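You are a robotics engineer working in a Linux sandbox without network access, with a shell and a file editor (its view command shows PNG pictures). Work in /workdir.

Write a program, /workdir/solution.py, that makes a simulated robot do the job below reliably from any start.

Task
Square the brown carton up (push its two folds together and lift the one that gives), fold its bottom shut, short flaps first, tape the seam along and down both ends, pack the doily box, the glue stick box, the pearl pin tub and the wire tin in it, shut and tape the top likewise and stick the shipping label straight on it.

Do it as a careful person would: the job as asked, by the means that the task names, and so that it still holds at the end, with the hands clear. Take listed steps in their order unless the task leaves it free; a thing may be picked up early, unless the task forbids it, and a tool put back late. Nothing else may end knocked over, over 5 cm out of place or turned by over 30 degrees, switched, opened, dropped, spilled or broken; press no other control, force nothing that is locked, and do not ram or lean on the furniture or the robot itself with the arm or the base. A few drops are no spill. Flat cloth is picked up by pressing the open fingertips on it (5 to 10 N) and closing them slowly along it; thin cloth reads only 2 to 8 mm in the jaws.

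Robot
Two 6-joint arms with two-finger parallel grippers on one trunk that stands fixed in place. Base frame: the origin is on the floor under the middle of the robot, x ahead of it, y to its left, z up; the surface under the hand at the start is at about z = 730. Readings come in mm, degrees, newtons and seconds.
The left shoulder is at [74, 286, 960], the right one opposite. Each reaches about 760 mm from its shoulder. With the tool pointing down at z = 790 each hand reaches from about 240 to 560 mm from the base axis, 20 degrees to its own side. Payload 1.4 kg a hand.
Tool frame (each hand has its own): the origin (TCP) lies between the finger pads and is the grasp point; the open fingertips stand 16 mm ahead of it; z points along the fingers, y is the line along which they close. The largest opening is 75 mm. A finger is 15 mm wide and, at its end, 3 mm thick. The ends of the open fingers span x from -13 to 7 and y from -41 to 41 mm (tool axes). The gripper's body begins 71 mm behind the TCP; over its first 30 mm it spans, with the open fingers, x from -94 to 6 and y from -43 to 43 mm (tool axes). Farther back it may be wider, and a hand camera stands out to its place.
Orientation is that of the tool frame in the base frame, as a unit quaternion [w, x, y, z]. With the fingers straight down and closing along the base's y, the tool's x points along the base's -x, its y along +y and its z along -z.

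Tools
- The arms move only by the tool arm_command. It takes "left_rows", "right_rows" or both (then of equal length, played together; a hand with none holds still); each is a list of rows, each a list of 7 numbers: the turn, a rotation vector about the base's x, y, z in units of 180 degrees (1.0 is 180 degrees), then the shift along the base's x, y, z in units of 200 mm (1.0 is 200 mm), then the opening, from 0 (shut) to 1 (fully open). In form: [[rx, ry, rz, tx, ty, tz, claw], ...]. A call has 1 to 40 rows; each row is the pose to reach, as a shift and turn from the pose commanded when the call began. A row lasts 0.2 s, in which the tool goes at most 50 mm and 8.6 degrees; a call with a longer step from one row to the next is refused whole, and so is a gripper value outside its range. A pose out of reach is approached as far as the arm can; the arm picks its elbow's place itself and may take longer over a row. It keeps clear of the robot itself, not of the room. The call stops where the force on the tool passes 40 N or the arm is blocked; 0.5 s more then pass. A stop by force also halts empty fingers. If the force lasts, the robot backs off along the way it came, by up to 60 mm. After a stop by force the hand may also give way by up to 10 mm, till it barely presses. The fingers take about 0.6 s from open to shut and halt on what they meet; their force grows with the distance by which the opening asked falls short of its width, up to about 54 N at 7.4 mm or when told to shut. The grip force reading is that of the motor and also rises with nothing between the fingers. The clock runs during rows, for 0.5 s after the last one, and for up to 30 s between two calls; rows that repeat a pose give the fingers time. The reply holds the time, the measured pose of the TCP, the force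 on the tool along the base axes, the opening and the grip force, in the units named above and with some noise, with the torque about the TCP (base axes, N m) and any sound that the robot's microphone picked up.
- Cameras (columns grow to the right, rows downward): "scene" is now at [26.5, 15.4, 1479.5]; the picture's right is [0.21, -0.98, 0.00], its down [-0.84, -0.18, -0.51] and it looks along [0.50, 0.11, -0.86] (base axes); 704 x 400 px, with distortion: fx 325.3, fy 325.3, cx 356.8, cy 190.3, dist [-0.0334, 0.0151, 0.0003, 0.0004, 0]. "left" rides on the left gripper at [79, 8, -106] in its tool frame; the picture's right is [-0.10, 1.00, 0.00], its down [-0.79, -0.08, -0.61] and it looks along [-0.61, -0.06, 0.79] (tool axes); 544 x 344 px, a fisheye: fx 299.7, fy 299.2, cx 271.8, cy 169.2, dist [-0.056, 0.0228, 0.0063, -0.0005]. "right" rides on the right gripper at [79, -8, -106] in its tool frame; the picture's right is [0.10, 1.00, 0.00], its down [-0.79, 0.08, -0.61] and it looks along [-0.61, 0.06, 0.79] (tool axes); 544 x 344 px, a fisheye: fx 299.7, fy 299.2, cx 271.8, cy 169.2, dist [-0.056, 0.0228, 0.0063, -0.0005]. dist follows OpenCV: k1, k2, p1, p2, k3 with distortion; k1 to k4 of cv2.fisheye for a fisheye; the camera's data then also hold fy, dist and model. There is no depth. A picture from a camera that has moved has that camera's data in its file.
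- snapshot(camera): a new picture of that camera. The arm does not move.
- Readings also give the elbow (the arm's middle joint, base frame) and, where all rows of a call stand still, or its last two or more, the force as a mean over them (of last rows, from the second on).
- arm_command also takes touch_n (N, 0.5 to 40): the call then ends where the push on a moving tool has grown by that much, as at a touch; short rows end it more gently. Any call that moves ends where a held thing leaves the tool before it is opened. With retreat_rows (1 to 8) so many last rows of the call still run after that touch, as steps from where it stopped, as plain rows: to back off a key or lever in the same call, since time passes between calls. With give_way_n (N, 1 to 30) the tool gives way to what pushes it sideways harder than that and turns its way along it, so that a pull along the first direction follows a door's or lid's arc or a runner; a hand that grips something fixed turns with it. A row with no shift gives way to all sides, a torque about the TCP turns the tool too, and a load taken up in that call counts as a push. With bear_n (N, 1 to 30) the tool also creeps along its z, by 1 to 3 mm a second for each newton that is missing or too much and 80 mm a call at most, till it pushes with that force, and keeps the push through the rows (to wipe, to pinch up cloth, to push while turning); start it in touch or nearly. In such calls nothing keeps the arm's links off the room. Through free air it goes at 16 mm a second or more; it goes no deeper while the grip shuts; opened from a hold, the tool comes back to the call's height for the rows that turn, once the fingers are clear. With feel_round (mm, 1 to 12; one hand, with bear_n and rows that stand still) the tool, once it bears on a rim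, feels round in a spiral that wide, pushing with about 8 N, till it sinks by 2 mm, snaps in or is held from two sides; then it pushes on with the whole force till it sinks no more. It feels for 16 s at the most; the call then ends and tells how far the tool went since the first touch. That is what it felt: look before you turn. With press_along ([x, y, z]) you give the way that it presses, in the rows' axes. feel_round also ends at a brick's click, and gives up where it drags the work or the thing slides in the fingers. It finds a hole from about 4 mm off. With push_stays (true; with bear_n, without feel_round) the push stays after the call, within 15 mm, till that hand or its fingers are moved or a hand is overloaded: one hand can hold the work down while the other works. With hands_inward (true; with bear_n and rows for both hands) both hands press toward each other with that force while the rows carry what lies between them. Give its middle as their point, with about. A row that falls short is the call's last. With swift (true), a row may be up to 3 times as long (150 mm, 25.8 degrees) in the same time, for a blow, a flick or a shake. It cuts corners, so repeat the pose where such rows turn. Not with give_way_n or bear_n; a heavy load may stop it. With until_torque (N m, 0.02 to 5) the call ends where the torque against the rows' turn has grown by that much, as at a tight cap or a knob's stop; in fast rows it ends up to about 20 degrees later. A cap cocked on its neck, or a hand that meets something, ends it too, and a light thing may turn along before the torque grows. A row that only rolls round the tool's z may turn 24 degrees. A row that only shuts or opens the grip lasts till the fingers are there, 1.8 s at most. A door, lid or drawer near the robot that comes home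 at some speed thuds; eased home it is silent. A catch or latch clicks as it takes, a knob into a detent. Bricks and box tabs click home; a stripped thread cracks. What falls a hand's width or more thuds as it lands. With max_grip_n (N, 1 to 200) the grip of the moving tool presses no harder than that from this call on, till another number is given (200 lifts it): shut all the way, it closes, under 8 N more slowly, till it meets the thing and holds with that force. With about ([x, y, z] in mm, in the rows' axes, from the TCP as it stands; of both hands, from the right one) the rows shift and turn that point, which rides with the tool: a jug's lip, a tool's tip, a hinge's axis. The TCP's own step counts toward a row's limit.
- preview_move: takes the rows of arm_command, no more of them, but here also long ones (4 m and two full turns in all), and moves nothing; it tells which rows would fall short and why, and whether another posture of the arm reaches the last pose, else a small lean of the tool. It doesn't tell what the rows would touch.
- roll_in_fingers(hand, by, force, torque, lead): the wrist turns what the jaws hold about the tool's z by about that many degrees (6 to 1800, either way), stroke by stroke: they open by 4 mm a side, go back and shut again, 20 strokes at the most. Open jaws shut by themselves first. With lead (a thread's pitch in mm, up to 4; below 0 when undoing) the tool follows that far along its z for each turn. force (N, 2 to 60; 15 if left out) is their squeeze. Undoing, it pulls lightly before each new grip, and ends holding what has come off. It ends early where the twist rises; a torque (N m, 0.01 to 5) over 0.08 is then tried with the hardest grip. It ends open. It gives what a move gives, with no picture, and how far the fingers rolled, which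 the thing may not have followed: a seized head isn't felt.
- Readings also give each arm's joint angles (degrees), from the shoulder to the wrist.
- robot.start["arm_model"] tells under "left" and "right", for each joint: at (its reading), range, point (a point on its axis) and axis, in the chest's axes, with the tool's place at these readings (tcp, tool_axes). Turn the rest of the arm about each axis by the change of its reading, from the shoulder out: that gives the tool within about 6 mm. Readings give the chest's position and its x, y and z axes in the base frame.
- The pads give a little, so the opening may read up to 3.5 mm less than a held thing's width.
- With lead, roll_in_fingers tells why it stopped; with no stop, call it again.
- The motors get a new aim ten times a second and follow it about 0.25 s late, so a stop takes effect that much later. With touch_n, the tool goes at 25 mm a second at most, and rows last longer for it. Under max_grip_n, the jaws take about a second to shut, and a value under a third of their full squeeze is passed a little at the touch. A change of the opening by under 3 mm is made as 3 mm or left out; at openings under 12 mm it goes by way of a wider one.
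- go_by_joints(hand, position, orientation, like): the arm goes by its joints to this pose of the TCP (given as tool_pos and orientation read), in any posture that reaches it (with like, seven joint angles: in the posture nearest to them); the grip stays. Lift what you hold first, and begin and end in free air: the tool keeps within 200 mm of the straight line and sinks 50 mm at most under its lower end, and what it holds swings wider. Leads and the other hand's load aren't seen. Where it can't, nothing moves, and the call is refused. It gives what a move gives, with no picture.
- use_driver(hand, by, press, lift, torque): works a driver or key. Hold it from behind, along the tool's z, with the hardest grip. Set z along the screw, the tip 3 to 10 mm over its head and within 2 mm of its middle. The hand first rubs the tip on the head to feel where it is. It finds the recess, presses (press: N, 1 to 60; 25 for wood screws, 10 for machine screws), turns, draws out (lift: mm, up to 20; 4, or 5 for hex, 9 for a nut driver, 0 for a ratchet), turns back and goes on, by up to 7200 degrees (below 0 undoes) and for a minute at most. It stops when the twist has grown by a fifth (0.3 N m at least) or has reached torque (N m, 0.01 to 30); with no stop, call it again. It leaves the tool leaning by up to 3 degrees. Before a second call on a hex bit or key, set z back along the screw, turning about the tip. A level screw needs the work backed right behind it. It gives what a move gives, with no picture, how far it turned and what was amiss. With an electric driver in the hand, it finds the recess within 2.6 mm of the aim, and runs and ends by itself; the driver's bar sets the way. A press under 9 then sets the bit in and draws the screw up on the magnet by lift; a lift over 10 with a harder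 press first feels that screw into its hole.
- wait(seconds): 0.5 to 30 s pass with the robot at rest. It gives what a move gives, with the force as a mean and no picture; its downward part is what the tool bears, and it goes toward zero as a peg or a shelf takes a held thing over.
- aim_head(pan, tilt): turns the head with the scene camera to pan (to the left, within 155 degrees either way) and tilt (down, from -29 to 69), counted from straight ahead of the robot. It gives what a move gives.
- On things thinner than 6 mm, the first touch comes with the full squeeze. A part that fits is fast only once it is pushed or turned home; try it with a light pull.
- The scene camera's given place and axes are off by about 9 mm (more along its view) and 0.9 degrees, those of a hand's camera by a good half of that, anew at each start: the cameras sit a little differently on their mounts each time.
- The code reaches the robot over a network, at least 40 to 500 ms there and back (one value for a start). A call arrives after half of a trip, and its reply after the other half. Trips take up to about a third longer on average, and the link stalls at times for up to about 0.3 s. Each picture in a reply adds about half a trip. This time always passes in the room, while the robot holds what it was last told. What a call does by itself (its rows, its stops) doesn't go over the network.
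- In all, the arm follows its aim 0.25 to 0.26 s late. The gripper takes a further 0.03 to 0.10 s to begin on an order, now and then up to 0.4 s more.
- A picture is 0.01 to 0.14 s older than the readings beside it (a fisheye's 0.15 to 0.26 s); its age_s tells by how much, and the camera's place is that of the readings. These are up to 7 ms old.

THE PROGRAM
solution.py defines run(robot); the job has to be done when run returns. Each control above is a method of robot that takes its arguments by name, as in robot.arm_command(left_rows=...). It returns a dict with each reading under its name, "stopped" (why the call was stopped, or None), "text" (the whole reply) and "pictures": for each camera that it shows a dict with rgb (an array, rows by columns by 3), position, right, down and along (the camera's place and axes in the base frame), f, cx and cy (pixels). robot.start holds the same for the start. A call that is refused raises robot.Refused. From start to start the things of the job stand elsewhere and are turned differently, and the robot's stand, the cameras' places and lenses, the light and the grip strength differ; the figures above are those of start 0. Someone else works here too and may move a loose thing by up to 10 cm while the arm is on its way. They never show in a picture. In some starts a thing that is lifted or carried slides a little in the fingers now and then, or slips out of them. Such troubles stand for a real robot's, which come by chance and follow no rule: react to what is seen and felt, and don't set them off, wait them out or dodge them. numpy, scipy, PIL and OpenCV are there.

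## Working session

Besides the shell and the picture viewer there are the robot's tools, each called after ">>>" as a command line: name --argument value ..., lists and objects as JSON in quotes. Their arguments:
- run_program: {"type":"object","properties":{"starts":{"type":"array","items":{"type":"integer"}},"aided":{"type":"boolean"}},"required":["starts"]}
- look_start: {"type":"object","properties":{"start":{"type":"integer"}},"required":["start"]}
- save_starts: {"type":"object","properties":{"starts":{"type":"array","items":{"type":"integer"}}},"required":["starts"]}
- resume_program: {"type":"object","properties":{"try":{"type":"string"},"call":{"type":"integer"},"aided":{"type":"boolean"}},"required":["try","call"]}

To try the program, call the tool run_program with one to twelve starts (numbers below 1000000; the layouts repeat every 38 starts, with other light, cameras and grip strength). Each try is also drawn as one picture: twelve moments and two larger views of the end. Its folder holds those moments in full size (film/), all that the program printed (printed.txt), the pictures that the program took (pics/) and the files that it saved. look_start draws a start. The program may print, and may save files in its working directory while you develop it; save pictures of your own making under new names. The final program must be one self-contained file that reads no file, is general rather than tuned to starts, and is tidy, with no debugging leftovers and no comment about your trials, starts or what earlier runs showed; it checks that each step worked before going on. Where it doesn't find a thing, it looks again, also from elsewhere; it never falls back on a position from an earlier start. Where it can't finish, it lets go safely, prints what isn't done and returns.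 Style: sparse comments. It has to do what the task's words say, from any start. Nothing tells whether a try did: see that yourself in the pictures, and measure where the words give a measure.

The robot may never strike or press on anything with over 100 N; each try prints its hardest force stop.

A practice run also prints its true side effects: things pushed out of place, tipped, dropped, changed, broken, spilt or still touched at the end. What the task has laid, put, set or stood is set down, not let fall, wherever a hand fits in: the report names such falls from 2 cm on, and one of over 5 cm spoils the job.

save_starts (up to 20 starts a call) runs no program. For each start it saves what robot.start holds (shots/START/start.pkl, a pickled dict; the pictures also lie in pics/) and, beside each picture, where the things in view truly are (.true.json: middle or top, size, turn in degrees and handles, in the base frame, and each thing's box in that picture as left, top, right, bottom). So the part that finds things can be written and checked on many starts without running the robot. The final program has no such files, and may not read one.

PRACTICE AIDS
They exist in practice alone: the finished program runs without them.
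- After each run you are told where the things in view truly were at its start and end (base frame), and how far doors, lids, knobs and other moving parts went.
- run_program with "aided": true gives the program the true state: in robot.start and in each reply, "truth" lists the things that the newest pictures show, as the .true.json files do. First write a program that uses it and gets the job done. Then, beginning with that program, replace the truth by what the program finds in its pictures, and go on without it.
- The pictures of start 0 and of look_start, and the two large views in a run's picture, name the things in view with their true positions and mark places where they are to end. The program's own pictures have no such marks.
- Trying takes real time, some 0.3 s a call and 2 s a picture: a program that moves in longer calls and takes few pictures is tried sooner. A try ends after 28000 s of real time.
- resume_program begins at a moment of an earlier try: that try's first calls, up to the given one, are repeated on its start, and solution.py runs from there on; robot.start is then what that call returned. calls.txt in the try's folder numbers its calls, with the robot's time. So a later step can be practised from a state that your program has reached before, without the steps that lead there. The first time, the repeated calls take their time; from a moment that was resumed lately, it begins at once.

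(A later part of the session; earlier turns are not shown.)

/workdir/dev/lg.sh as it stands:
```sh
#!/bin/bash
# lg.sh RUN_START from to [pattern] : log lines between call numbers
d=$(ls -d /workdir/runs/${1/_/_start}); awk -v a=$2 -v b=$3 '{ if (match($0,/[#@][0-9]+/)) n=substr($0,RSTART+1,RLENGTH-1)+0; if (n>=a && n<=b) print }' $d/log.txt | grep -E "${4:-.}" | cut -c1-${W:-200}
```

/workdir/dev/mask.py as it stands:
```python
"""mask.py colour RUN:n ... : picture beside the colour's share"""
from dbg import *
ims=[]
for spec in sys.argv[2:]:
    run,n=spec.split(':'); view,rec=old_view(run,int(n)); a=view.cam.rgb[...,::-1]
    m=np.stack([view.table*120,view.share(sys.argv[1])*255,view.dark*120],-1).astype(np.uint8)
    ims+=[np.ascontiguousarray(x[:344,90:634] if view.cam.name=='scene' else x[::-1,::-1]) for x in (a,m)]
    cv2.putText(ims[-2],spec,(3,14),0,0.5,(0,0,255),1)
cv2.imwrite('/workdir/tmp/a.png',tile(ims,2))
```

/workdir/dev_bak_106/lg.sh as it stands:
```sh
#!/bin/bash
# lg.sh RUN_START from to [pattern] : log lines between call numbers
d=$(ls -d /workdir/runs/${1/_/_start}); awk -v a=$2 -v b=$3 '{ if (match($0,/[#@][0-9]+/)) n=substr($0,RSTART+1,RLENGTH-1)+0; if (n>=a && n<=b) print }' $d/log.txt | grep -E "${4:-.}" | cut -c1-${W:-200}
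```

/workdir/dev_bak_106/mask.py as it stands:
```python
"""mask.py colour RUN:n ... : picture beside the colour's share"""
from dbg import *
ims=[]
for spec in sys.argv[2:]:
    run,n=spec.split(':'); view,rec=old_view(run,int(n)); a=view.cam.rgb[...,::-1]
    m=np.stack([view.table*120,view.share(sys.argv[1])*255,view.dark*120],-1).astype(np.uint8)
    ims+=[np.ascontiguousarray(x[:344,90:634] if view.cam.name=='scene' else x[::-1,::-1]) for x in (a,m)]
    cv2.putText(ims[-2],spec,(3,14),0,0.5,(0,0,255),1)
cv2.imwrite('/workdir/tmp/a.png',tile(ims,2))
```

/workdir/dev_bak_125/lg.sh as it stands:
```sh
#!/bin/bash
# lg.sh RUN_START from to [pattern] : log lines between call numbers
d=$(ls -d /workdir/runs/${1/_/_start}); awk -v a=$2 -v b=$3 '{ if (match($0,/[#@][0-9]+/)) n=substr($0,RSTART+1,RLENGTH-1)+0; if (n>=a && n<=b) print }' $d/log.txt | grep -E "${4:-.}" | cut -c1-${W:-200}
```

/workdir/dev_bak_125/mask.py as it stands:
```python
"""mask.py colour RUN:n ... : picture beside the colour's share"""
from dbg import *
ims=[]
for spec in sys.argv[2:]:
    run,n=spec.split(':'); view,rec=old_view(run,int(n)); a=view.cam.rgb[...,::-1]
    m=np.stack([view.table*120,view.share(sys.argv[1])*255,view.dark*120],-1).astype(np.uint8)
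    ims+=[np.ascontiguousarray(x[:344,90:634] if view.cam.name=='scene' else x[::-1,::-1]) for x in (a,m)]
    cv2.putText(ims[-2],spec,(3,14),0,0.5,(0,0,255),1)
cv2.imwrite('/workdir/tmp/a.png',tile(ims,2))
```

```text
!! #180 Upset the wire tin has moved confirm:129<take:55
@276 taped [1.0, 1.0, 1.0] 0.3s
@492 taped [1.0, 1.0, 1.0] 0.3s
  ~ label -1.4144210815429688 0.983264081255771
  #535 take_gun:94<return_gun:248  R [ 444.9 -483.9  833.5] F[ 0.4 -0.1 -0.1] o0.0  stopped in row 5 (right hand): the held thing left the tool; the commanded pose is now the measured one 
!! #535 Upset stopped in row 5 (right hand): the held thing left the tool; the commanded pose is now the measured one take_gun:94<return_gun:248
== done call 557 t989 c[481, -11, 777] y-51 t90 bbf=90 btf=90 fbf=90 ftf=90 lbf=90 ltf=90 lw=87 rbf=90 rtf=90 | doily -22,-11,23 y5 t0 | glue -11,48,18 y2 t0 | pearl 0,-5,56 y48 t0 | wire -58,-7,52 y21 t0 | shipping -0,-20,96 y-90 t0

start 4003: the program ran to its end; ended at 954 s after 557 calls; force stops 0; side effects: none; picture: runs/126_start4003/film.png
truly, at the start (base frame, mm): brown carton middle [412.0, -67.0, 732.0], turned -62.0 degrees; doily box middle [299.0, 249.0, 746.0], turned -45.0 degrees; brown carton inside top [377.0, -85.0, 803.0], turned -62.0 degrees; glue stick box middle [485.0, 130.0, 741.0], turned -23.0 degrees; pearl pin tub middle [684.0, -189.0, 747.0], turned -91.0 degrees; wire tin middle [700.0, -291.0, 743.0], turned -65.0 degrees; shipping label middle [604.0, 332.0, 805.0], turned -95.0 degrees; doily ruffle middle [285.0, 574.0, 769.0], turned 31.0 degrees; ribbon bow middle [390.0, 595.0, 762.0], turned 101.0 degrees; doily ruffle middle [202.0, 558.0, 769.0], turned -16.0 degrees; doily ruffle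 middle [268.0, 659.0, 769.0], turned -110.0 degrees; doily ruffle middle [351.0, 675.0, 769.0], turned -63.0 degrees; pick board middle [277.0, 617.0, 743.0], turned -79.0 degrees; doily ruffle middle [186.0, 643.0, 769.0], turned -157.0 degrees; teal tape gun middle [501.0, -397.0, 759.0], turned 22.0 degrees; brown carton right bottom flap middle [422.0, -253.0, 734.0], turned to -0.0 degrees (shut 90.0, open 0.0)
truly, at the end (base frame, mm): brown carton middle [470.0, -10.0, 777.0], turned -53.0 degrees; shipping label middle [397.0, -66.0, 826.0], turned -139.0 degrees; doily ruffle middle [202.0, 558.0, 769.0], turned -16.0 degrees; doily ruffle middle [285.0, 574.0, 769.0], turned 31.0 degrees; ribbon bow middle [390.0, 595.0, 762.0], turned 101.0 degrees; doily ruffle middle [186.0, 643.0, 769.0], turned -157.0 degrees; doily ruffle middle [268.0, 659.0, 769.0], turned -110.0 degrees; pick board middle [277.0, 617.0, 743.0], turned -79.0 degrees; teal tape gun middle [497.0, -395.0, 759.0], turned 22.0 degrees; doily ruffle middle [351.0, 675.0, 769.0], turned -63.0 degrees; brown carton back wall middle [359.0, -101.0, 777.0], turned to 92.7 degrees (shut 90.0, open 0.0); brown carton back top flap middle [388.0, -79.0, 823.0], turned to 90.1 degrees (shut 90.0, open 0.0); brown carton right top flap middle [453.0, -109.0, 819.0], turned to 89.9 degrees (shut 90.0, open 0.0); brown carton right wall middle [476.0, -137.0, 777.0], turned to 87.3 degrees (shut 90.0, open 0.0); label feeder middle [630.0, 330.0, 767.0], turned -95.0 degrees
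truly, parts that move: brown carton right bottom flap turns from 90 (shut) to 0 (open) degrees: -0 at the start, -0 to 159.6 on the way, 89.7 at the end; brown carton left top flap turns from 90 (shut) to 0 (open) degrees: 0 at the start, -4.9 to 96.2 on the way, 89.9 at the end; brown carton left wall turns from 90 (shut) to 0 (open) degrees: 2 at the start, 2 to 135 on the way, 87.3 at the end; brown carton front top flap turns from 90 (shut) to 0 (open) degrees: 0 at the start, -1.3 to 90.3 on the way, 90.2 at the end; brown carton left bottom flap turns from 90 (shut) to 0 (open) degrees: 0 at the start, -4.8 to 96.8 on the way, 89.7 at the end; brown carton front bottom flap turns from 90 (shut) to 0 (open) degrees: 0 at the start, -0.2 to 90.3 on the way, 90 at the end; brown carton back top flap turns from 90 (shut) to 0 (open) degrees: 0 at the start, -1.1 to 90.3 on the way, 90.1 at the end; brown carton back wall turns from 90 (shut) to 0 (open) degrees: 178 at the start, 45 to 178 on the way, 92.7 at the end
@284 taped [1.0, 1.0, 1.0] 0.3s
@505 taped [1.0, 1.0, 1.0] 0.3s
  ~ label 3.5763344764709473 1.0017890120036934
== done call 557 t954 c[470, -10, 777] y-53 t90 bbf=90 btf=90 fbf=90 ftf=90 lbf=90 ltf=90 lw=87 rbf=90 rtf=90 | doily -17,-7,23 y7 t0 | glue -19,52,18 y7 t0 | pearl 4,3,56 y27 t0 | wire -51,-5,52 y16 t0 | shipping -3,-20,96 y-86 t0

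start 4004: the program ran to its end; ended at 1019 s after 597 calls; force stops 1, the hardest at 40 N; side effects: none; picture: runs/126_start4004/film.png
truly, at the start (base frame, mm): brown carton middle [391.0, 30.0, 732.0], turned -103.0 degrees; doily box middle [601.0, 159.0, 746.0], turned 122.0 degrees; brown carton inside top [352.0, 39.0, 803.0], turned -103.0 degrees; glue stick box middle [646.0, 314.0, 741.0], turned 145.0 degrees; pearl pin tub middle [481.0, -271.0, 747.0], turned -106.0 degrees; wire tin middle [466.0, -406.0, 743.0], turned 82.0 degrees; shipping label middle [776.0, 184.0, 805.0], turned -132.0 degrees; teal tape gun middle [216.0, -301.0, 759.0], turned -22.0 degrees; brown carton right top flap middle [427.0, -153.0, 734.0], turned to -0.0 degrees (shut 90.0, open 0.0); brown carton right wall middle [351.0, -136.0, 734.0], turned to 2.0 degrees (shut 90.0, open 0.0); brown carton back top flap middle [437.0, -125.0, 741.0], turned to 0.0 degrees (shut 90.0, open 0.0); brown carton right bottom flap middle [276.0, -117.0, 734.0], turned to -0.0 degrees (shut 90.0, open 0.0)
truly, at the end (base frame, mm): brown carton middle [479.0, -14.0, 777.0], turned -52.0 degrees; brown carton inside top [423.0, -59.0, 738.0], turned -52.0 degrees; shipping label middle [405.0, -71.0, 826.0], turned -140.0 degrees; teal tape gun middle [407.0, -344.0, 759.0], turned 55.0 degrees; brown carton back wall middle [371.0, -108.0, 777.0], turned to 92.7 degrees (shut 90.0, open 0.0); brown carton back top flap middle [399.0, -86.0, 823.0], turned to 90.2 degrees (shut 90.0, open 0.0); brown carton right top flap middle [465.0, -114.0, 819.0], turned to 89.9 degrees (shut 90.0, open 0.0); brown carton right wall middle [488.0, -141.0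, 777.0], turned to 87.3 degrees (shut 90.0, open 0.0)
truly, parts that move: brown carton right top flap turns from 90 (shut) to 0 (open) degrees: -0 at the start, -0 to 160.9 on the way, 89.9 at the end; brown carton right wall turns from 90 (shut) to 0 (open) degrees: 2 at the start, 2 to 135 on the way, 87.3 at the end; brown carton back top flap turns from 90 (shut) to 0 (open) degrees: 0 at the start, -1.9 to 90.3 on the way, 90.2 at the end; brown carton right bottom flap turns from 90 (shut) to 0 (open) degrees: -0 at the start, -0 to 159.4 on the way, 89.7 at the end; brown carton left bottom flap turns from 90 (shut) to 0 (open) degrees: 0 at the start, -4.9 to 96.7 on the way, 89.7 at the end; brown carton back wall turns from 90 (shut) to 0 (open) degrees: 178 at the start, 45 to 178 on the way, 92.7 at the end; brown carton back bottom flap turns from 90 (shut) to 0 (open) degrees: 0 at the start, -1.2 to 90.3 on the way, 90 at the end; brown carton front bottom flap turns from 90 (shut) to 0 (open) degrees: 0 at the start, 0 to 90.4 on the way, 90 at the end
@299 taped [1.0, 1.0, 1.0] 0.3s
!! #364 Upset the doily box has moved confirm:129<take:55
  #367 withdraw:38<attempt:18  L [561.8 161.5 817.5] F[ 5.2 -1.2 -1.6] o74.9 R [ 264.  -456.7 1003.6] F[-0.9  1.9 -0.2] o12.2  stopped in row 3 (left hand): the force on the tool passed its limit at 40 N (the readings are from after the stop); the commanded pose is now the measured one {'stops so far': '1, the hardest at 40 N'}
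!! #367 Upset stopped in row 3 (left hand): the force on the tool passed its limit at 40 N (the readings are from after the  withdraw:38<attempt:18
  #403 HEARD thud stow:172<pack:235
  #403 stow:172<pack:235  R [ 502.  -467.   957.3] F[ 1.2 -0.7  0.9] o23.0  stopped in row 7 (right hand): the held thing left the tool; the commanded pose is now the measured one {'stops so far': '1, the hardest at 40 N'}
!! #403 Upset stopped in row 7 (right hand): the held thing left the tool; the commanded pose is now the measured one stow:172<pack:235
@558 taped [1.0, 1.0, 1.0] 0.3s
  ~ label 0.0 0.9920937211449676
== done call 597 t1019 c[479, -14, 777] y-52 t90 bbf=90 btf=90 fbf=90 ftf=90 lbf=90 ltf=90 lw=87 rbf=90 rtf=90 | doily -14,-5,22 y5 t3 | glue -13,50,18 y5 t0 | pearl 7,2,55 y-15 t3 | wire -50,-5,53 y-13 t177 | shipping -4,-22,96 y-88 t0

start 4005: the program ran to its end; ended at 977 s after 555 calls; force stops 0; side effects: none; picture: runs/126_start4005/film.png
truly, at the start (base frame, mm): brown carton middle [344.0, -55.0, 732.0], turned -79.0 degrees; doily box middle [384.0, 159.0, 746.0], turned -24.0 degrees; brown carton inside top [305.0, -62.0, 803.0], turned -79.0 degrees; glue stick box middle [213.0, 169.0, 741.0], turned -135.0 degrees; pearl pin tub middle [554.0, -174.0, 747.0], turned -58.0 degrees; wire tin middle [647.0, -261.0, 743.0], turned 137.0 degrees; shipping label middle [553.0, 342.0, 805.0], turned -74.0 degrees; brown carton left top flap middle [414.0, -11.0, 738.0], turned to 0.0 degrees (shut 90.0, open 0.0); brown carton left wall middle [338.0, -25.0, 738.0], turned to 2.0 degrees (shut 90.0, open 0.0); teal tape gun middle [436.0, -399.0, 759.0], turned 25.0 degrees; brown carton front top flap middle [424.0, -40.0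, 732.0], turned to 0.0 degrees (shut 90.0, open 0.0); brown carton left bottom flap middle [262.0, -40.0, 738.0], turned to 0.0 degrees (shut 90.0, open 0.0); brown carton front bottom flap middle [264.0, -70.0, 732.0], turned to 0.0 degrees (shut 90.0, open 0.0); brown carton right bottom flap middle [299.0, -236.0, 734.0], turned to -0.0 degrees (shut 90.0, open 0.0); label feeder middle [578.0, 349.0, 767.0], turned -74.0 degrees; brown carton back bottom flap middle [290.0, -207.0, 741.0], turned to 0.0 degrees (shut 90.0, open 0.0)
truly, at the end (base frame, mm): brown carton middle [473.0, -9.0, 777.0], turned -53.0 degrees; shipping label middle [397.0, -65.0, 825.0], turned -138.0 degrees; doily ruffle middle [214.0, 574.0, 769.0], turned 31.0 degrees; ribbon bow middle [320.0, 595.0, 762.0], turned 101.0 degrees; doily ruffle middle [132.0, 558.0, 769.0], turned -16.0 degrees; teal tape gun middle [435.0, -401.0, 759.0], turned 25.0 degrees; doily ruffle middle [198.0, 659.0, 769.0], turned -110.0 degrees; pick board middle [206.0, 617.0, 743.0], turned -79.0 degrees; doily ruffle middle [280.0, 675.0, 769.0], turned -63.0 degrees; label feeder middle [578.0, 349.0, 767.0], turned -74.0 degrees; brown carton back wall middle [363.0, -102.0, 777.0], turned to 92.7 degrees (shut 90.0, open 0.0); brown carton back top flap middle [392.0, -80.0, 823.0], turned to 90.1 degrees (shut 90.0, open 0.0); brown carton right top flap middle [457.0, -109.0, 819.0], turned to 89.9 degrees (shut 90.0, open 0.0); brown carton right wall middle [480.0, -137.0, 777.0], turned to 87.3 degrees (shut 90.0, open 0.0)
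truly, parts that move: brown carton left top flap turns from 90 (shut) to 0 (open) degrees: 0 at the start, -5.7 to 97.3 on the way, 89.9 at the end; brown carton left wall turns from 90 (shut) to 0 (open) degrees: 2 at the start, 2 to 135 on the way, 87.3 at the end; brown carton front top flap turns from 90 (shut) to 0 (open) degrees: 0 at the start, -1.5 to 90.3 on the way, 90.2 at the end; brown carton left bottom flap turns from 90 (shut) to 0 (open) degrees: 0 at the start, -5.3 to 98.3 on the way, 89.7 at the end; brown carton front bottom flap turns from 90 (shut) to 0 (open) degrees: 0 at the start, -0.3 to 90.4 on the way, 90 at the end; brown carton right bottom flap turns from 90 (shut) to 0 (open) degrees: -0 at the start, -0 to 161.6 on the way, 89.7 at the end; brown carton back bottom flap turns from 90 (shut) to 0 (open) degrees: 0 at the start, -1.3 to 90.3 on the way, 90 at the end; brown carton right wall turns from 90 (shut) to 0 (open) degrees: 2 at the start, 2 to 92.2 on the way, 87.3 at the end
@281 taped [1.0, 1.0, 1.0] 0.3s
!! #330 Upset the doily box has moved confirm:129<take:55
@503 taped [1.0, 1.0, 1.0] 0.3s
  ~ label 4.134671211242676 1.016331948291782
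== done call 555 t977 c[473, -9, 777] y-53 t90 bbf=90 btf=90 fbf=90 ftf=90 lbf=90 ltf=90 lw=87 rbf=90 rtf=90 | doily -17,-4,23 y8 t0 | glue -7,54,18 y7 t0 | pearl 7,4,56 y26 t0 | wire -49,-5,52 y67 t0 | shipping -4,-23,95 y-85 t0

start 4006: the program ran to its end; ended at 105 s after 93 calls; force stops 0; side effects: none; picture: runs/126_start4006/film.png
truly, at the start (base frame, mm): brown carton middle [391.0, -15.0, 732.0], turned -64.0 degrees; doily box middle [280.0, 210.0, 746.0], turned -43.0 degrees; brown carton inside top [355.0, -33.0, 803.0], turned -64.0 degrees; glue stick box middle [380.0, 414.0, 741.0], turned -90.0 degrees; pearl pin tub middle [664.0, -210.0, 747.0], turned 4.0 degrees; wire tin middle [773.0, -369.0, 743.0], turned 49.0 degrees; shipping label middle [484.0, 299.0, 805.0], turned -97.0 degrees; brown carton left wall middle [378.0, 12.0, 738.0], turned to 2.0 degrees (shut 90.0, open 0.0); brown carton left bottom flap middle [308.0, -22.0, 738.0], turned to 0.0 degrees (shut 90.0, open 0.0); brown carton left top flap middle [447.0, 46.0, 738.0], turned to 0.0 degrees (shut 90.0, open 0.0); teal tape gun middle [507.0, -414.0, 759.0], turned 17.0 degrees; brown carton front bottom flap middle [318.0, -51.0, 732.0], turned to 0.0 degrees (shut 90.0, open 0.0); brown carton front top flap middle [464.0, 21.0, 732.0], turned to 0.0 degrees (shut 90.0, open 0.0); label feeder middle [510.0, 295.0, 767.0], turned -97.0 degrees; brown carton right bottom flap middle [396.0, -202.0, 734.0], turned to -0.0 degrees (shut 90.0, open 0.0); brown carton back wall middle [453.0, -141.0, 741.0], turned to 178.0 degrees (shut 90.0, open 0.0)
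truly, at the end (base frame, mm): brown carton middle [391.0, -15.0, 732.0], turned -64.0 degrees; doily box middle [280.0, 210.0, 746.0], turned -43.0 degrees; brown carton inside top [355.0, -33.0, 803.0], turned -64.0 degrees; glue stick box middle [380.0, 414.0, 741.0], turned -90.0 degrees; pearl pin tub middle [664.0, -210.0, 747.0], turned 4.0 degrees; wire tin middle [773.0, -369.0, 743.0], turned 49.0 degrees; shipping label middle [484.0, 299.0, 805.0], turned -97.0 degrees; doily ruffle middle [285.0, 574.0, 769.0], turned 31.0 degrees; doily ruffle middle [202.0, 558.0, 769.0], turned -16.0 degrees; ribbon bow middle [390.0, 595.0, 762.0], turned 101.0 degrees; pick board middle [277.0, 617.0, 743.0], turned -79.0 degrees; doily ruffle middle [351.0, 675.0, 769.0], turned -63.0 degrees; label feeder middle [510.0, 295.0, 767.0], turned -97.0 degrees; teal tape gun middle [507.0, -414.0, 759.0], turned 17.0 degrees; brown carton right bottom flap middle [396.0, -202.0, 734.0], turned to -0.0 degrees (shut 90.0, open 0.0); brown carton back bottom flap middle [380.0, -177.0, 741.0], turned to 0.0 degrees (shut 90.0, open 0.0)
truly, parts that move: brown carton left wall turns from 90 (shut) to 0 (open) degrees: 2 at the start, 2 to 2 on the way, 2 at the end; brown carton left bottom flap turns from 90 (shut) to 0 (open) degrees: 0 at the start, 0 to 0 on the way, 0 at the end; brown carton left top flap turns from 90 (shut) to 0 (open) degrees: 0 at the start, 0 to 0 on the way, 0 at the end; brown carton front bottom flap turns from 90 (shut) to 0 (open) degrees: 0 at the start, 0 to 0 on the way, 0 at the end; brown carton front top flap turns from 90 (shut) to 0 (open) degrees: 0 at the start, 0 to 0 on the way, 0 at the end; brown carton right bottom flap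 turns from 90 (shut) to 0 (open) degrees: -0 at the start, -0 to -0 on the way, -0 at the end; brown carton back wall turns from 90 (shut) to 0 (open) degrees: 178 at the start, 178 to 178 on the way, 178 at the end; brown carton back top flap turns from 90 (shut) to 0 (open) degrees: 0 at the start, 0 to 0 on the way, 0 at the end
!! #93 Stuck the glue stick box can't be found find:116<survey:101
STUCK in 0 finding the things c[391, -15, 732] y-64 t0 lw=2

start 4007: the program ran to its end; ended at 917 s after 539 calls; force stops 0; side effects: none; picture: runs/126_start4007/film.png
truly, at the start (base frame, mm): brown carton middle [326.0, -56.0, 732.0], turned -95.0 degrees; doily box middle [404.0, 209.0, 746.0], turned 165.0 degrees; brown carton inside top [286.0, -53.0, 803.0], turned -95.0 degrees; glue stick box middle [352.0, 323.0, 741.0], turned 35.0 degrees; pearl pin tub middle [585.0, -191.0, 747.0], turned -76.0 degrees; wire tin middle [650.0, -298.0, 743.0], turned -76.0 degrees; shipping label middle [537.0, 341.0, 805.0], turned -106.0 degrees; brown carton left wall middle [328.0, -26.0, 738.0], turned to 2.0 degrees (shut 90.0, open 0.0); brown carton left top flap middle [406.0, -32.0, 738.0], turned to 0.0 degrees (shut 90.0, open 0.0); brown carton left bottom flap middle [251.0, -19.0, 738.0], turned to 0.0 degrees (shut 90.0, open 0.0); brown carton front top flap middle [407.0, -62.0, 732.0], turned to 0.0 degrees (shut 90.0, open 0.0); teal tape gun middle [426.0, -393.0, 759.0], turned 20.0 degrees; label feeder middle [562.0, 334.0, 767.0], turned -106.0 degrees; brown carton front bottom flap middle [245.0, -49.0, 732.0], turned to 0.0 degrees (shut 90.0, open 0.0); brown carton right wall middle [312.0, -225.0, 734.0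], turned to 2.0 degrees (shut 90.0, open 0.0); brown carton right bottom flap middle [235.0, -219.0, 734.0], turned to -0.0 degrees (shut 90.0, open 0.0)
truly, at the end (base frame, mm): brown carton middle [475.0, -14.0, 777.0], turned -53.0 degrees; shipping label middle [403.0, -69.0, 826.0], turned -140.0 degrees; doily ruffle middle [214.0, 574.0, 769.0], turned 31.0 degrees; ribbon bow middle [320.0, 595.0, 762.0], turned 101.0 degrees; doily ruffle middle [132.0, 558.0, 769.0], turned -16.0 degrees; teal tape gun middle [425.0, -393.0, 759.0], turned 20.0 degrees; doily ruffle middle [198.0, 659.0, 769.0], turned -110.0 degrees; pick board middle [206.0, 617.0, 743.0], turned -79.0 degrees; doily ruffle middle [280.0, 675.0, 769.0], turned -63.0 degrees; doily ruffle middle [115.0, 643.0, 769.0], turned -157.0 degrees; label feeder middle [562.0, 334.0, 767.0], turned -106.0 degrees; brown carton back wall middle [364.0, -105.0, 777.0], turned to 92.7 degrees (shut 90.0, open 0.0); brown carton back top flap middle [392.0, -84.0, 823.0], turned to 90.1 degrees (shut 90.0, open 0.0); brown carton right top flap middle [458.0, -114.0, 819.0], turned to 89.9 degrees (shut 90.0, open 0.0); brown carton right wall middle [480.0, -141.0, 777.0], turned to 87.3 degrees (shut 90.0, open 0.0)
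truly, parts that move: brown carton left wall turns from 90 (shut) to 0 (open) degrees: 2 at the start, 2 to 135 on the way, 87.3 at the end; brown carton left top flap turns from 90 (shut) to 0 (open) degrees: 0 at the start, -5.4 to 96.2 on the way, 89.9 at the end; brown carton left bottom flap turns from 90 (shut) to 0 (open) degrees: 0 at the start, -4.8 to 97.7 on the way, 89.7 at the end; brown carton front top flap turns from 90 (shut) to 0 (open) degrees: 0 at the start, -1.3 to 90.3 on the way, 90.2 at the end; brown carton front bottom flap turns from 90 (shut) to 0 (open) degrees: 0 at the start, -0.4 to 90.4 on the way, 90 at the end; brown carton right wall turns from 90 (shut) to 0 (open) degrees: 2 at the start, 2 to 90.5 on the way, 87.3 at the end; brown carton right bottom flap turns from 90 (shut) to 0 (open) degrees: -0 at the start, -0 to 161.5 on the way, 89.7 at the end; brown carton back wall turns from 90 (shut) to 0 (open) degrees: 178 at the start, 45 to 178 on the way, 92.7 at the end
@274 taped [1.0, 1.0, 1.0] 0.3s
@487 taped [1.0, 1.0, 1.0] 0.3s
  ~ label 2.337306022644043 0.9943444136657433
== done call 539 t917 c[475, -14, 777] y-53 t90 bbf=90 btf=90 fbf=90 ftf=90 lbf=90 ltf=90 lw=87 rbf=90 rtf=90 | doily -18,-5,23 y8 t0 | glue -17,53,18 y6 t0 | pearl 4,1,56 y10 t0 | wire -55,-7,52 y-69 t0 | shipping -3,-19,96 y-87 t0

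start 4008: the program ran to its end; ended at 1008 s after 548 calls; force stops 0; side effects: none; picture: runs/126_start4008/film.png
truly, at the start (base frame, mm): brown carton middle [345.0, -151.0, 732.0], turned -86.0 degrees; doily box middle [376.0, 83.0, 746.0], turned 55.0 degrees; brown carton inside top [306.0, -154.0, 803.0], turned -86.0 degrees; glue stick box middle [221.0, 193.0, 741.0], turned 18.0 degrees; pearl pin tub middle [570.0, -269.0, 747.0], turned -36.0 degrees; wire tin middle [655.0, -322.0, 743.0], turned -121.0 degrees; shipping label middle [506.0, 264.0, 805.0], turned -94.0 degrees; doily ruffle middle [214.0, 504.0, 769.0], turned 31.0 degrees; ribbon bow middle [320.0, 524.0, 762.0], turned 101.0 degrees; doily ruffle middle [132.0, 488.0, 769.0], turned -16.0 degrees; doily ruffle middle [280.0, 604.0, 769.0], turned -63.0 degrees; doily ruffle middle [198.0, 588.0, 769.0], turned -110.0 degrees; pick board middle [206.0, 546.0, 743.0], turned -79.0 degrees; doily ruffle middle [115.0, 572.0, 769.0], turned -157.0 degrees; teal tape gun middle [445.0, -474.0, 759.0], turned 25.0 degrees; brown carton right bottom flap middle [280.0, -326.0, 734.0], turned to -0.0 degrees (shut 90.0, open 0.0)
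truly, at the end (base frame, mm): brown carton middle [476.0, -7.0, 777.0], turned -51.0 degrees; shipping label middle [403.0, -66.0, 826.0], turned -137.0 degrees; doily ruffle middle [214.0, 504.0, 769.0], turned 31.0 degrees; ribbon bow middle [320.0, 524.0, 762.0], turned 101.0 degrees; doily ruffle middle [132.0, 488.0, 769.0], turned -16.0 degrees; doily ruffle middle [280.0, 604.0, 769.0], turned -63.0 degrees; doily ruffle middle [198.0, 588.0, 769.0], turned -110.0 degrees; pick board middle [206.0, 546.0, 743.0], turned -79.0 degrees; teal tape gun middle [443.0, -473.0, 759.0], turned 27.0 degrees; label feeder middle [532.0, 263.0, 767.0], turned -94.0 degrees; brown carton back wall middle [368.0, -102.0, 777.0], turned to 92.7 degrees (shut 90.0, open 0.0); brown carton back top flap middle [396.0, -79.0, 823.0], turned to 90.1 degrees (shut 90.0, open 0.0); brown carton right top flap middle [462.0, -107.0, 819.0], turned to 89.9 degrees (shut 90.0, open 0.0); brown carton right wall middle [485.0, -134.0, 777.0], turned to 87.3 degrees (shut 90.0, open 0.0)
truly, parts that move: brown carton right bottom flap turns from 90 (shut) to 0 (open) degrees: -0 at the start, -0 to 159.3 on the way, 89.7 at the end; brown carton back bottom flap turns from 90 (shut) to 0 (open) degrees: 0 at the start, -1.4 to 90.3 on the way, 90 at the end; brown carton right wall turns from 90 (shut) to 0 (open) degrees: 2 at the start, 2 to 90.8 on the way, 87.3 at the end; brown carton left wall turns from 90 (shut) to 0 (open) degrees: 2 at the start, 2 to 135 on the way, 87.3 at the end; brown carton left top flap turns from 90 (shut) to 0 (open) degrees: 0 at the start, -5.7 to 95.3 on the way, 89.9 at the end; brown carton left bottom flap turns from 90 (shut) to 0 (open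) degrees: 0 at the start, -5.4 to 98.6 on the way, 89.7 at the end; brown carton front top flap turns from 90 (shut) to 0 (open) degrees: 0 at the start, -2.4 to 90.3 on the way, 90.2 at the end; brown carton front bottom flap turns from 90 (shut) to 0 (open) degrees: 0 at the start, -0.3 to 90.4 on the way, 90 at the end
!! #72 Upset the doily box has moved confirm:129<take:55
@280 taped [1.0, 1.0, 1.0] 0.3s
@496 taped [1.0, 1.0, 1.0] 0.3s
  ~ label 3.0774552822113037 1.0060595567867037
== done call 548 t1008 c[476, -7, 777] y-51 t90 bbf=90 btf=90 fbf=90 ftf=90 lbf=90 ltf=90 lw=87 rbf=90 rtf=90 | doily -17,-7,22 y7 t3 | glue -14,49,18 y2 t0 | pearl 5,1,55 y58 t3 | wire -50,-5,53 y8 t3 | shipping -3,-22,96 y-86 t0

start 4009: the program ran to its end; ended at 1061 s after 582 calls; force stops 0; side effects: none; picture: runs/126_start4009/film.png
truly, at the start (base frame, mm): brown carton middle [333.0, -49.0, 732.0], turned -96.0 degrees; doily box middle [438.0, 147.0, 746.0], turned 127.0 degrees; brown carton inside top [294.0, -45.0, 803.0], turned -96.0 degrees; glue stick box middle [331.0, 259.0, 741.0], turned 36.0 degrees; pearl pin tub middle [561.0, -150.0, 747.0], turned -84.0 degrees; wire tin middle [648.0, -288.0, 743.0], turned -111.0 degrees; shipping label middle [457.0, 318.0, 805.0], turned -87.0 degrees; brown carton back wall middle [319.0, -189.0, 741.0], turned to 178.0 degrees (shut 90.0, open 0.0); brown carton back bottom flap middle [238.0, -180.0, 741.0], turned to 0.0 degrees (shut 90.0, open 0.0); brown carton back top flap middle [400.0, -197.0, 741.0], turned to 0.0 degrees (shut 90.0, open 0.0); brown carton front bottom flap middle [252.0, -41.0, 732.0], turned to 0.0 degrees (shut 90.0, open 0.0); brown carton left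 wall middle [336.0, -19.0, 738.0], turned to 2.0 degrees (shut 90.0, open 0.0); brown carton left bottom flap middle [259.0, -12.0, 738.0], turned to 0.0 degrees (shut 90.0, open 0.0); brown carton front top flap middle [414.0, -58.0, 732.0], turned to 0.0 degrees (shut 90.0, open 0.0); brown carton left top flap middle [413.0, -27.0, 738.0], turned to 0.0 degrees (shut 90.0, open 0.0); label feeder middle [483.0, 319.0, 767.0], turned -87.0 degrees
truly, at the end (base frame, mm): brown carton middle [467.0, -11.0, 777.0], turned -51.0 degrees; shipping label middle [397.0, -69.0, 826.0], turned -138.0 degrees; doily ruffle middle [214.0, 574.0, 769.0], turned 31.0 degrees; ribbon bow middle [320.0, 595.0, 762.0], turned 101.0 degrees; doily ruffle middle [132.0, 558.0, 769.0], turned -16.0 degrees; teal tape gun middle [436.0, -407.0, 759.0], turned 23.0 degrees; label feeder middle [483.0, 320.0, 767.0], turned -87.0 degrees; doily ruffle middle [198.0, 659.0, 769.0], turned -110.0 degrees; pick board middle [206.0, 617.0, 743.0], turned -79.0 degrees; doily ruffle middle [280.0, 675.0, 769.0], turned -63.0 degrees; brown carton back wall middle [359.0, -106.0, 777.0], turned to 92.7 degrees (shut 90.0, open 0.0); brown carton back top flap middle [387.0, -84.0, 823.0], turned to 90.1 degrees (shut 90.0, open 0.0); brown carton right top flap middle [454.0, -111.0, 819.0], turned to 90.3 degrees (shut 90.0, open 0.0); brown carton right wall middle [477.0, -138.0, 777.0], turned to 87.3 degrees (shut 90.0, open 0.0)
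truly, parts that move: brown carton back wall turns from 90 (shut) to 0 (open) degrees: 178 at the start, 45 to 178 on the way, 92.7 at the end; brown carton back bottom flap turns from 90 (shut) to 0 (open) degrees: 0 at the start, -1.3 to 90.3 on the way, 90 at the end; brown carton back top flap turns from 90 (shut) to 0 (open) degrees: 0 at the start, -1.2 to 90.4 on the way, 90.1 at the end; brown carton front bottom flap turns from 90 (shut) to 0 (open) degrees: 0 at the start, -0.5 to 90.4 on the way, 90 at the end; brown carton left wall turns from 90 (shut) to 0 (open) degrees: 2 at the start, 2 to 135 on the way, 87.3 at the end; brown carton left bottom flap turns from 90 (shut) to 0 (open) degrees: 0 at the start, -5.5 to 97.7 on the way, 89.7 at the end; brown carton front top flap turns from 90 (shut) to 0 (open) degrees: 0 at the start, -1.3 to 90.3 on the way, 90.2 at the end; brown carton left top flap turns from 90 (shut) to 0 (open) degrees: 0 at the start, -5.4 to 95.5 on the way, 89.9 at the end
@286 taped [1.0, 1.0, 1.0] 0.3s
  #320 stow:172<pack:235  L [319.3 238.  785.5] F[-0.4  0.5 -1.4] o24.8  stopped in row 1 (left hand): the held thing left the tool; the commanded pose is now the measured one 
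!! #320 Upset stopped in row 1 (left hand): the held thing left the tool; the commanded pose is now the measured one stow:172<pack:235
@530 taped [1.0, 1.0, 1.0] 0.3s
  ~ label 3.2397000789642334 1.0067520775623269
== done call 582 t1060 c[467, -11, 777] y-51 t90 bbf=90 btf=90 fbf=90 ftf=90 lbf=90 ltf=90 lw=87 rbf=90 rtf=90 | doily -22,-5,23 y6 t0 | glue -8,53,18 y8 t0 | pearl 2,-1,56 y-5 t0 | wire -54,-7,52 y16 t0 | shipping -2,-19,96 y-87 t0

start 4010: the program ran to its end; ended at 1018 s after 574 calls; force stops 0; side effects: none; picture: runs/126_start4010/film.png
truly, at the start (base frame, mm): brown carton middle [318.0, -67.0, 732.0], turned -84.0 degrees; doily box middle [411.0, 161.0, 746.0], turned 153.0 degrees; brown carton inside top [278.0, -72.0, 803.0], turned -84.0 degrees; glue stick box middle [276.0, 283.0, 741.0], turned 136.0 degrees; pearl pin tub middle [564.0, -211.0, 747.0], turned -116.0 degrees; wire tin middle [662.0, -318.0, 743.0], turned 89.0 degrees; shipping label middle [543.0, 318.0, 805.0], turned -90.0 degrees; doily ruffle middle [214.0, 574.0, 769.0], turned 31.0 degrees; ribbon bow middle [320.0, 595.0, 762.0], turned 101.0 degrees; doily ruffle middle [132.0, 558.0, 769.0], turned -16.0 degrees; doily ruffle middle [198.0, 659.0, 769.0], turned -110.0 degrees; doily ruffle middle [280.0, 675.0, 769.0], turned -63.0 degrees; pick board middle [206.0, 617.0, 743.0], turned -79.0 degrees; teal tape gun middle [431.0, -415.0, 759.0], turned 19.0 degrees; doily ruffle middle [115.0, 643.0, 769.0], turned -157.0 degrees; brown carton right bottom flap middle [260.0, -245.0, 734.0], turned to -0.0 degrees (shut 90.0, open 0.0)
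truly, at the end (base frame, mm): brown carton middle [478.0, -18.0, 777.0], turned -53.0 degrees; brown carton inside top [421.0, -61.0, 738.0], turned -53.0 degrees; glue stick box middle [446.0, -25.0, 748.0], turned 127.0 degrees; shipping label middle [405.0, -74.0, 826.0], turned -141.0 degrees; doily ruffle middle [214.0, 574.0, 769.0], turned 31.0 degrees; ribbon bow middle [320.0, 595.0, 762.0], turned 101.0 degrees; teal tape gun middle [429.0, -417.0, 759.0], turned 19.0 degrees; doily ruffle middle [132.0, 558.0, 769.0], turned -16.0 degrees; doily ruffle middle [198.0, 659.0, 769.0], turned -110.0 degrees; pick board middle [206.0, 617.0, 743.0], turned -79.0 degrees; doily ruffle middle [280.0, 675.0, 769.0], turned -63.0 degrees; doily ruffle middle [115.0, 643.0, 769.0], turned -157.0 degrees; label feeder middle [569.0, 318.0, 767.0], turned -90.0 degrees; brown carton back wall middle [367.0, -110.0, 777.0], turned to 92.7 degrees (shut 90.0, open 0.0); brown carton back top flap middle [396.0, -88.0, 823.0], turned to 90.1 degrees (shut 90.0, open 0.0); brown carton right top flap middle [461.0, -118.0, 819.0], turned to 89.8 degrees (shut 90.0, open 0.0)
truly, parts that move: brown carton right bottom flap turns from 90 (shut) to 0 (open) degrees: -0 at the start, -0 to 157.4 on the way, 89.7 at the end; brown carton right wall turns from 90 (shut) to 0 (open) degrees: 2 at the start, 2 to 91.2 on the way, 87.3 at the end; brown carton left top flap turns from 90 (shut) to 0 (open) degrees: 0 at the start, -5.7 to 95.6 on the way, 89.8 at the end; brown carton left wall turns from 90 (shut) to 0 (open) degrees: 2 at the start, 2 to 135 on the way, 87.3 at the end; brown carton front top flap turns from 90 (shut) to 0 (open) degrees: 0 at the start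, -1.3 to 90.3 on the way, 90.2 at the end; brown carton left bottom flap turns from 90 (shut) to 0 (open) degrees: 0 at the start, -5.4 to 94.9 on the way, 89.7 at the end; brown carton front bottom flap turns from 90 (shut) to 0 (open) degrees: 0 at the start, -0.1 to 90.4 on the way, 90 at the end; brown carton back top flap turns from 90 (shut) to 0 (open) degrees: 0 at the start, -1.1 to 90.3 on the way, 90.1 at the end
@271 taped [1.0, 1.0, 1.0] 0.3s
!! #300 Upset the glue stick box has moved confirm:129<take:55
@522 taped [1.0, 1.0, 1.0] 0.3s
  ~ label 2.2025980949401855 0.9910549399815328
== done call 574 t1018 c[478, -18, 777] y-53 t90 bbf=90 btf=90 fbf=90 ftf=90 lbf=90 ltf=90 lw=87 rbf=90 rtf=90 | doily -19,-5,23 y6 t0 | glue -17,42,18 y0 t0 | pearl 7,-1,56 y-28 t0 | wire -49,-7,52 y68 t0 | shipping -3,-20,96 y-88 t0

start 4011: the program ran to its end; ended at 962 s after 549 calls; force stops 0; side effects: none; picture: runs/126_start4011/film.png
truly, at the start (base frame, mm): brown carton middle [339.0, -26.0, 732.0], turned -79.0 degrees; doily box middle [356.0, 159.0, 746.0], turned -53.0 degrees; brown carton inside top [300.0, -34.0, 803.0], turned -79.0 degrees; glue stick box middle [365.0, 272.0, 741.0], turned -28.0 degrees; pearl pin tub middle [614.0, -276.0, 747.0], turned -138.0 degrees; wire tin middle [708.0, -323.0, 743.0], turned -36.0 degrees; shipping label middle [514.0, 308.0, 805.0], turned -90.0 degrees; doily ruffle middle [249.0, 539.0, 769.0], turned 31.0 degrees; doily ruffle middle [167.0, 523.0, 769.0], turned -16.0 degrees; ribbon bow middle [355.0, 559.0, 762.0], turned 101.0 degrees; doily ruffle middle [233.0, 623.0, 769.0], turned -110.0 degrees; doily ruffle middle [151.0, 607.0, 769.0], turned -157.0 degrees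; doily ruffle middle [316.0, 639.0, 769.0], turned -63.0 degrees; pick board middle [241.0, 581.0, 743.0], turned -79.0 degrees; teal tape gun middle [471.0, -450.0, 759.0], turned 21.0 degrees; brown carton right bottom flap middle [295.0, -208.0, 734.0], turned to -0.0 degrees (shut 90.0, open 0.0)
truly, at the end (base frame, mm): brown carton middle [473.0, -6.0, 777.0], turned -50.0 degrees; shipping label middle [400.0, -64.0, 826.0], turned -137.0 degrees; doily ruffle middle [249.0, 539.0, 769.0], turned 31.0 degrees; doily ruffle middle [167.0, 523.0, 769.0], turned -16.0 degrees; ribbon bow middle [355.0, 559.0, 762.0], turned 101.0 degrees; doily ruffle middle [233.0, 623.0, 769.0], turned -110.0 degrees; pick board middle [241.0, 581.0, 743.0], turned -79.0 degrees; doily ruffle middle [316.0, 639.0, 769.0], turned -63.0 degrees; doily ruffle middle [151.0, 607.0, 769.0], turned -157.0 degrees; teal tape gun middle [470.0, -452.0, 759.0], turned 22.0 degrees; label feeder middle [540.0, 308.0, 767.0], turned -90.0 degrees; brown carton back wall middle [367.0, -103.0, 777.0], turned to 92.7 degrees (shut 90.0, open 0.0); brown carton back top flap middle [394.0, -80.0, 823.0], turned to 90.2 degrees (shut 90.0, open 0.0); brown carton right top flap middle [461.0, -106.0, 819.0], turned to 89.9 degrees (shut 90.0, open 0.0); brown carton right wall middle [485.0, -133.0, 777.0], turned to 87.3 degrees (shut 90.0, open 0.0)
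truly, parts that move: brown carton right bottom flap turns from 90 (shut) to 0 (open) degrees: -0 at the start, -0 to 160.9 on the way, 89.7 at the end; brown carton left wall turns from 90 (shut) to 0 (open) degrees: 2 at the start, 2 to 135 on the way, 87.3 at the end; brown carton left top flap turns from 90 (shut) to 0 (open) degrees: 0 at the start, -5.6 to 96.9 on the way, 89.9 at the end; brown carton front top flap turns from 90 (shut) to 0 (open) degrees: 0 at the start, -1.4 to 90.4 on the way, 90.2 at the end; brown carton left bottom flap turns from 90 (shut) to 0 (open) degrees: 0 at the start, -5.7 to 98.3 on the way, 89.7 at the end; brown carton front bottom flap turns from 90 (shut) to 0 (open) degrees: 0 at the start, -0.3 to 90.4 on the way, 90 at the end; brown carton back wall turns from 90 (shut) to 0 (open) degrees: 178 at the start, 45 to 178 on the way, 92.7 at the end; brown carton back top flap turns from 90 (shut) to 0 (open) degrees: 0 at the start, -1.1 to 90.4 on the way, 90.2 at the end
@281 taped [1.0, 1.0, 1.0] 0.2s
@495 taped [1.0, 1.0, 1.0] 0.3s
  ~ label 2.4895529747009277 0.995325484764543
== done call 549 t962 c[473, -6, 777] y-50 t90 bbf=90 btf=90 fbf=90 ftf=90 lbf=90 ltf=90 lw=87 rbf=90 rtf=90 | doily -22,-5,23 y7 t0 | glue 2,54,18 y10 t0 | pearl 4,1,56 y-28 t0 | wire -54,-6,52 y-87 t0 | shipping -6,-22,96 y-87 t0
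```

```bash
cd /workdir/dev; grep -E "locate glue" ../runs/126_start4006/log.txt | cut -c1-110; python3 mask.py purple 126_4006:66 126_4006:74 126_4006:77; W=170 ./lg.sh 126_4004 360 372; for s in 4001 4002 4005; do awk '/^== 13/,/^== 14/' ../runs/126_start$s/log.txt | grep -E "carton|confirm" | cut -c1-130; done
```

```text
@66 locate glue stick box worth 0.00 [0. 0. 0.] err [-380. -414.] -90.0 0.0s
@67 locate glue stick box worth 0.00 [0. 0. 0.] err [-380. -414.] -90.0 0.0s
@69 locate glue stick box worth 0.00 [0. 0. 0.] err [-380. -414.] -90.0 0.0s
@71 locate glue stick box worth 0.00 [0. 0. 0.] err [-380. -414.] -90.0 0.0s
@74 locate glue stick box worth 0.00 [0. 0. 0.] err [-380. -414.] -90.0 0.0s
@77 locate glue stick box worth 0.00 [0. 0. 0.] err [-380. -414.] -90.0 0.0s
@80 locate glue stick box worth 0.00 [0. 0. 0.] err [-380. -414.] -90.0 0.0s
@85 locate glue stick box worth 0.00 [0. 0. 0.] err [-380. -414.] -90.0 0.0s
@88 locate glue stick box worth 0.00 [0. 0. 0.] err [-380. -414.] -90.0 0.0s
@91 locate glue stick box worth 0.00 [0. 0. 0.] err [-380. -414.] -90.0 0.0s
@360 carton [366.6  -0.2] -44.2 skew 93.2 [ 8.2 12.   0.   8. ] agree 0.84 err [2.8 8. ] 1.8 0.5 | c[413, 44, 777] y-46 t90 bbf=90 fbf=90 lbf=90 lw=87 rbf=90 0.1s
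@361 locate doily box worth 0.95 [541.1 177.3 166.8] err [-3.9  9.3] 1.8 0.0s
  #362 take:54<pack:234  L [573.1 158.8 816.6] F[-4.7  0.9  1. ] o74.9   
  #363 view:36<confirm:120 {'seconds': 0.5} L [568.2 160.  811.2] F[-4.4  1.3  0.4] o74.9 R [ 264.1 -455.7 1003.6] F[-0.8 -0.4  0.7] o0.0   
!! #364 Upset the doily box has moved confirm:129<take:55
@364 confirm doily box the doily box has moved err [-3.9  9.3] 1.8
  #365 withdraw:26<attempt:18 {'seconds': 1.5} L [569.2 159.7 812.5] F[-5.   2.  -1.1] o74.9 R [ 264.1 -455.7 1003.6] F[-1.2  0.   0. ] o0.0   
  #366 withdraw:37<attempt:18 {'max_grip_n': 200} L [568.  160.8 811.7] F[-3.2  0.7  0. ] o74.9 R [ 264.  -456.7 1003.6] F[-1.3  0.7 -0.7] o12.2   
  ? #367 withdraw:38<attempt:18 margin -99 gap 999 plate 121
  #367 withdraw:38<attempt:18  L [561.8 161.5 817.5] F[ 5.2 -1.2 -1.6] o74.9 R [ 264.  -456.7 1003.6] F[-0.9  1.9 -0.2] o12.2  stopped in row 3 (left hand): the force on 
!! #367 Upset stopped in row 3 (left hand): the force on the tool passed its limit at 40 N (the readings are from after the  withdraw:38<attempt:18
  #368 withdraw:26<attempt:18 {'seconds': 1.5} L [560.7 161.7 816.8] F[ 4.1 -0.7 -0.9] o74.9 R [ 264.  -456.7 1003.7] F[-0.1  0.7 -0.8] o12.2   {'stops so far': '1, the h
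  #369 withdraw:37<attempt:18 {'max_grip_n': 200} L [561.4 161.  817.1] F[-1.6  0.5 -0.7] o74.9 R [ 264.1 -456.6 1003.7] F[-0.1  0.6  0. ] o24.0   {'stops so far': '1, th
  ? #370 withdraw:38<attempt:18 margin -99 gap 999 plate 121
  #370 withdraw:38<attempt:18  L [548.3 164.7 871.8] F[ 3.3 -1.2  0.8] o74.9 R [ 264.1 -456.6 1003.7] F[-0.2 -0.3 -0.5] o24.0   {'stops so far': '1, the hardest at 40 N'}
  #371 withdraw:40<attempt:18  L [ 290.7  414.4 1008.5] F[ 0.9 -0.8  1.2] o74.9   {'stops so far': '1, the hardest at 40 N'}
@525 carton [435.6 -53.1] -44.4 skew 91.8 [90. 90. 87. 90.] agree 0.71 err [ 3.8 -1.9] 1.6 -0.9 | c[481, 1, 777] y-46 t90 bbf=90 b
@526 carton [435.8 -53.1] -44.4 skew 91.8 [90. 90. 90. 90.] agree 0.72 err [ 4.  -1.8] 1.6 -0.9 | c[481, 1, 777] y-46 t90 bbf=90 b
  #529 view:36<confirm:120 {'seconds': 0.5} L [393.5 298.3 823.8] F[ 0.   0.3 -0.2] o48.8 R [ 273.6 -434.3  996.2] F[-1.   0.6  0.
@530 confirm shipping label  err [ 2.9 -0.9] -0.2
@535 carton [435.8 -53.1] -44.4 skew 92.2 [] agree 0.71 err [ 4.  -1.8] 1.6 -0.5 | c[481, 1, 777] y-46 t90 bbf=90 btf=90 fbf=90 ft
@561 carton [420.  -54.9] -51.9 skew 91.8 [90. 90. 90. 90.] agree 0.74 err [ 4.2 -2.1] 1.1 -1.0 | c[471, -7, 777] y-53 t90 bbf=90 
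@494 carton [436.6 -55.4] -46.1 skew 91.2 [90. 90. 90. 90.] agree 0.73 err [1.6 1.1] 1.9 -1.5 | c[486, -6, 777] y-48 t90 bbf=90 bt
@495 carton [436.6 -55.4] -46.1 skew 91.2 [90. 90. 90. 90.] agree 0.73 err [1.6 1.1] 1.9 -1.5 | c[486, -6, 777] y-48 t90 bbf=90 bt
  #498 view:36<confirm:120 {'seconds': 0.5} L [429.1 304.1 840.2] F[-0.7  0.4  0.9] o49.5 R [ 268.5 -449.7 1002.9] F[ 1.4 -0.2  0.
@499 confirm shipping label  err [-6.2  3.7] 0.0
@504 carton [436.9 -55.6] -46.2 skew 91.2 [] agree 0.73 err [1.9 0.8] 1.8 -1.5 | c[486, -6, 777] y-48 t90 bbf=90 btf=90 fbf=90 ftf
@528 carton [428.4 -57.2] -50.0 skew 91.5 [90. 90. 90. 90.] agree 0.74 err [1.  1.5] 1.0 -1.2 | c[481, -11, 777] y-51 t90 bbf=90 b
@505 carton [435.6 -52.4] -44.8 skew 92.8 [90. 90. 90. 90.] agree 0.74 err [2.8 1.8] 1.2 0.0 | c[482, -2, 777] y-46 t90 bbf=90 btf
@506 carton [435.8 -52.2] -44.8 skew 92.8 [90. 90. 90. 90.] agree 0.73 err [3. 2.] 1.2 0.0 | c[482, -2, 777] y-46 t90 bbf=90 btf=9
  #509 view:36<confirm:120 {'seconds': 0.5} L [478.2 264.  836.9] F[-1.2  0.7  1.2] o50.0 R [ 268.9 -438.9  996.3] F[ 1.2 -0.5 -0.
@510 confirm shipping label  err [-3.9  1.2] -0.1
@515 carton [436. -52.] -44.6 skew 92.6 [] agree 0.73 err [3.2 2.2] 1.4 -0.1 | c[482, -2, 777] y-46 t90 bbf=90 btf=90 fbf=90 ftf=9
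@539 carton [420.2 -54.2] -51.8 skew 92.1 [90.  90.  86.2 90. ] agree 0.73 err [2.5 0.6] 1.2 -0.6 | c[473, -9, 777] y-53 t90 bbf=9
```

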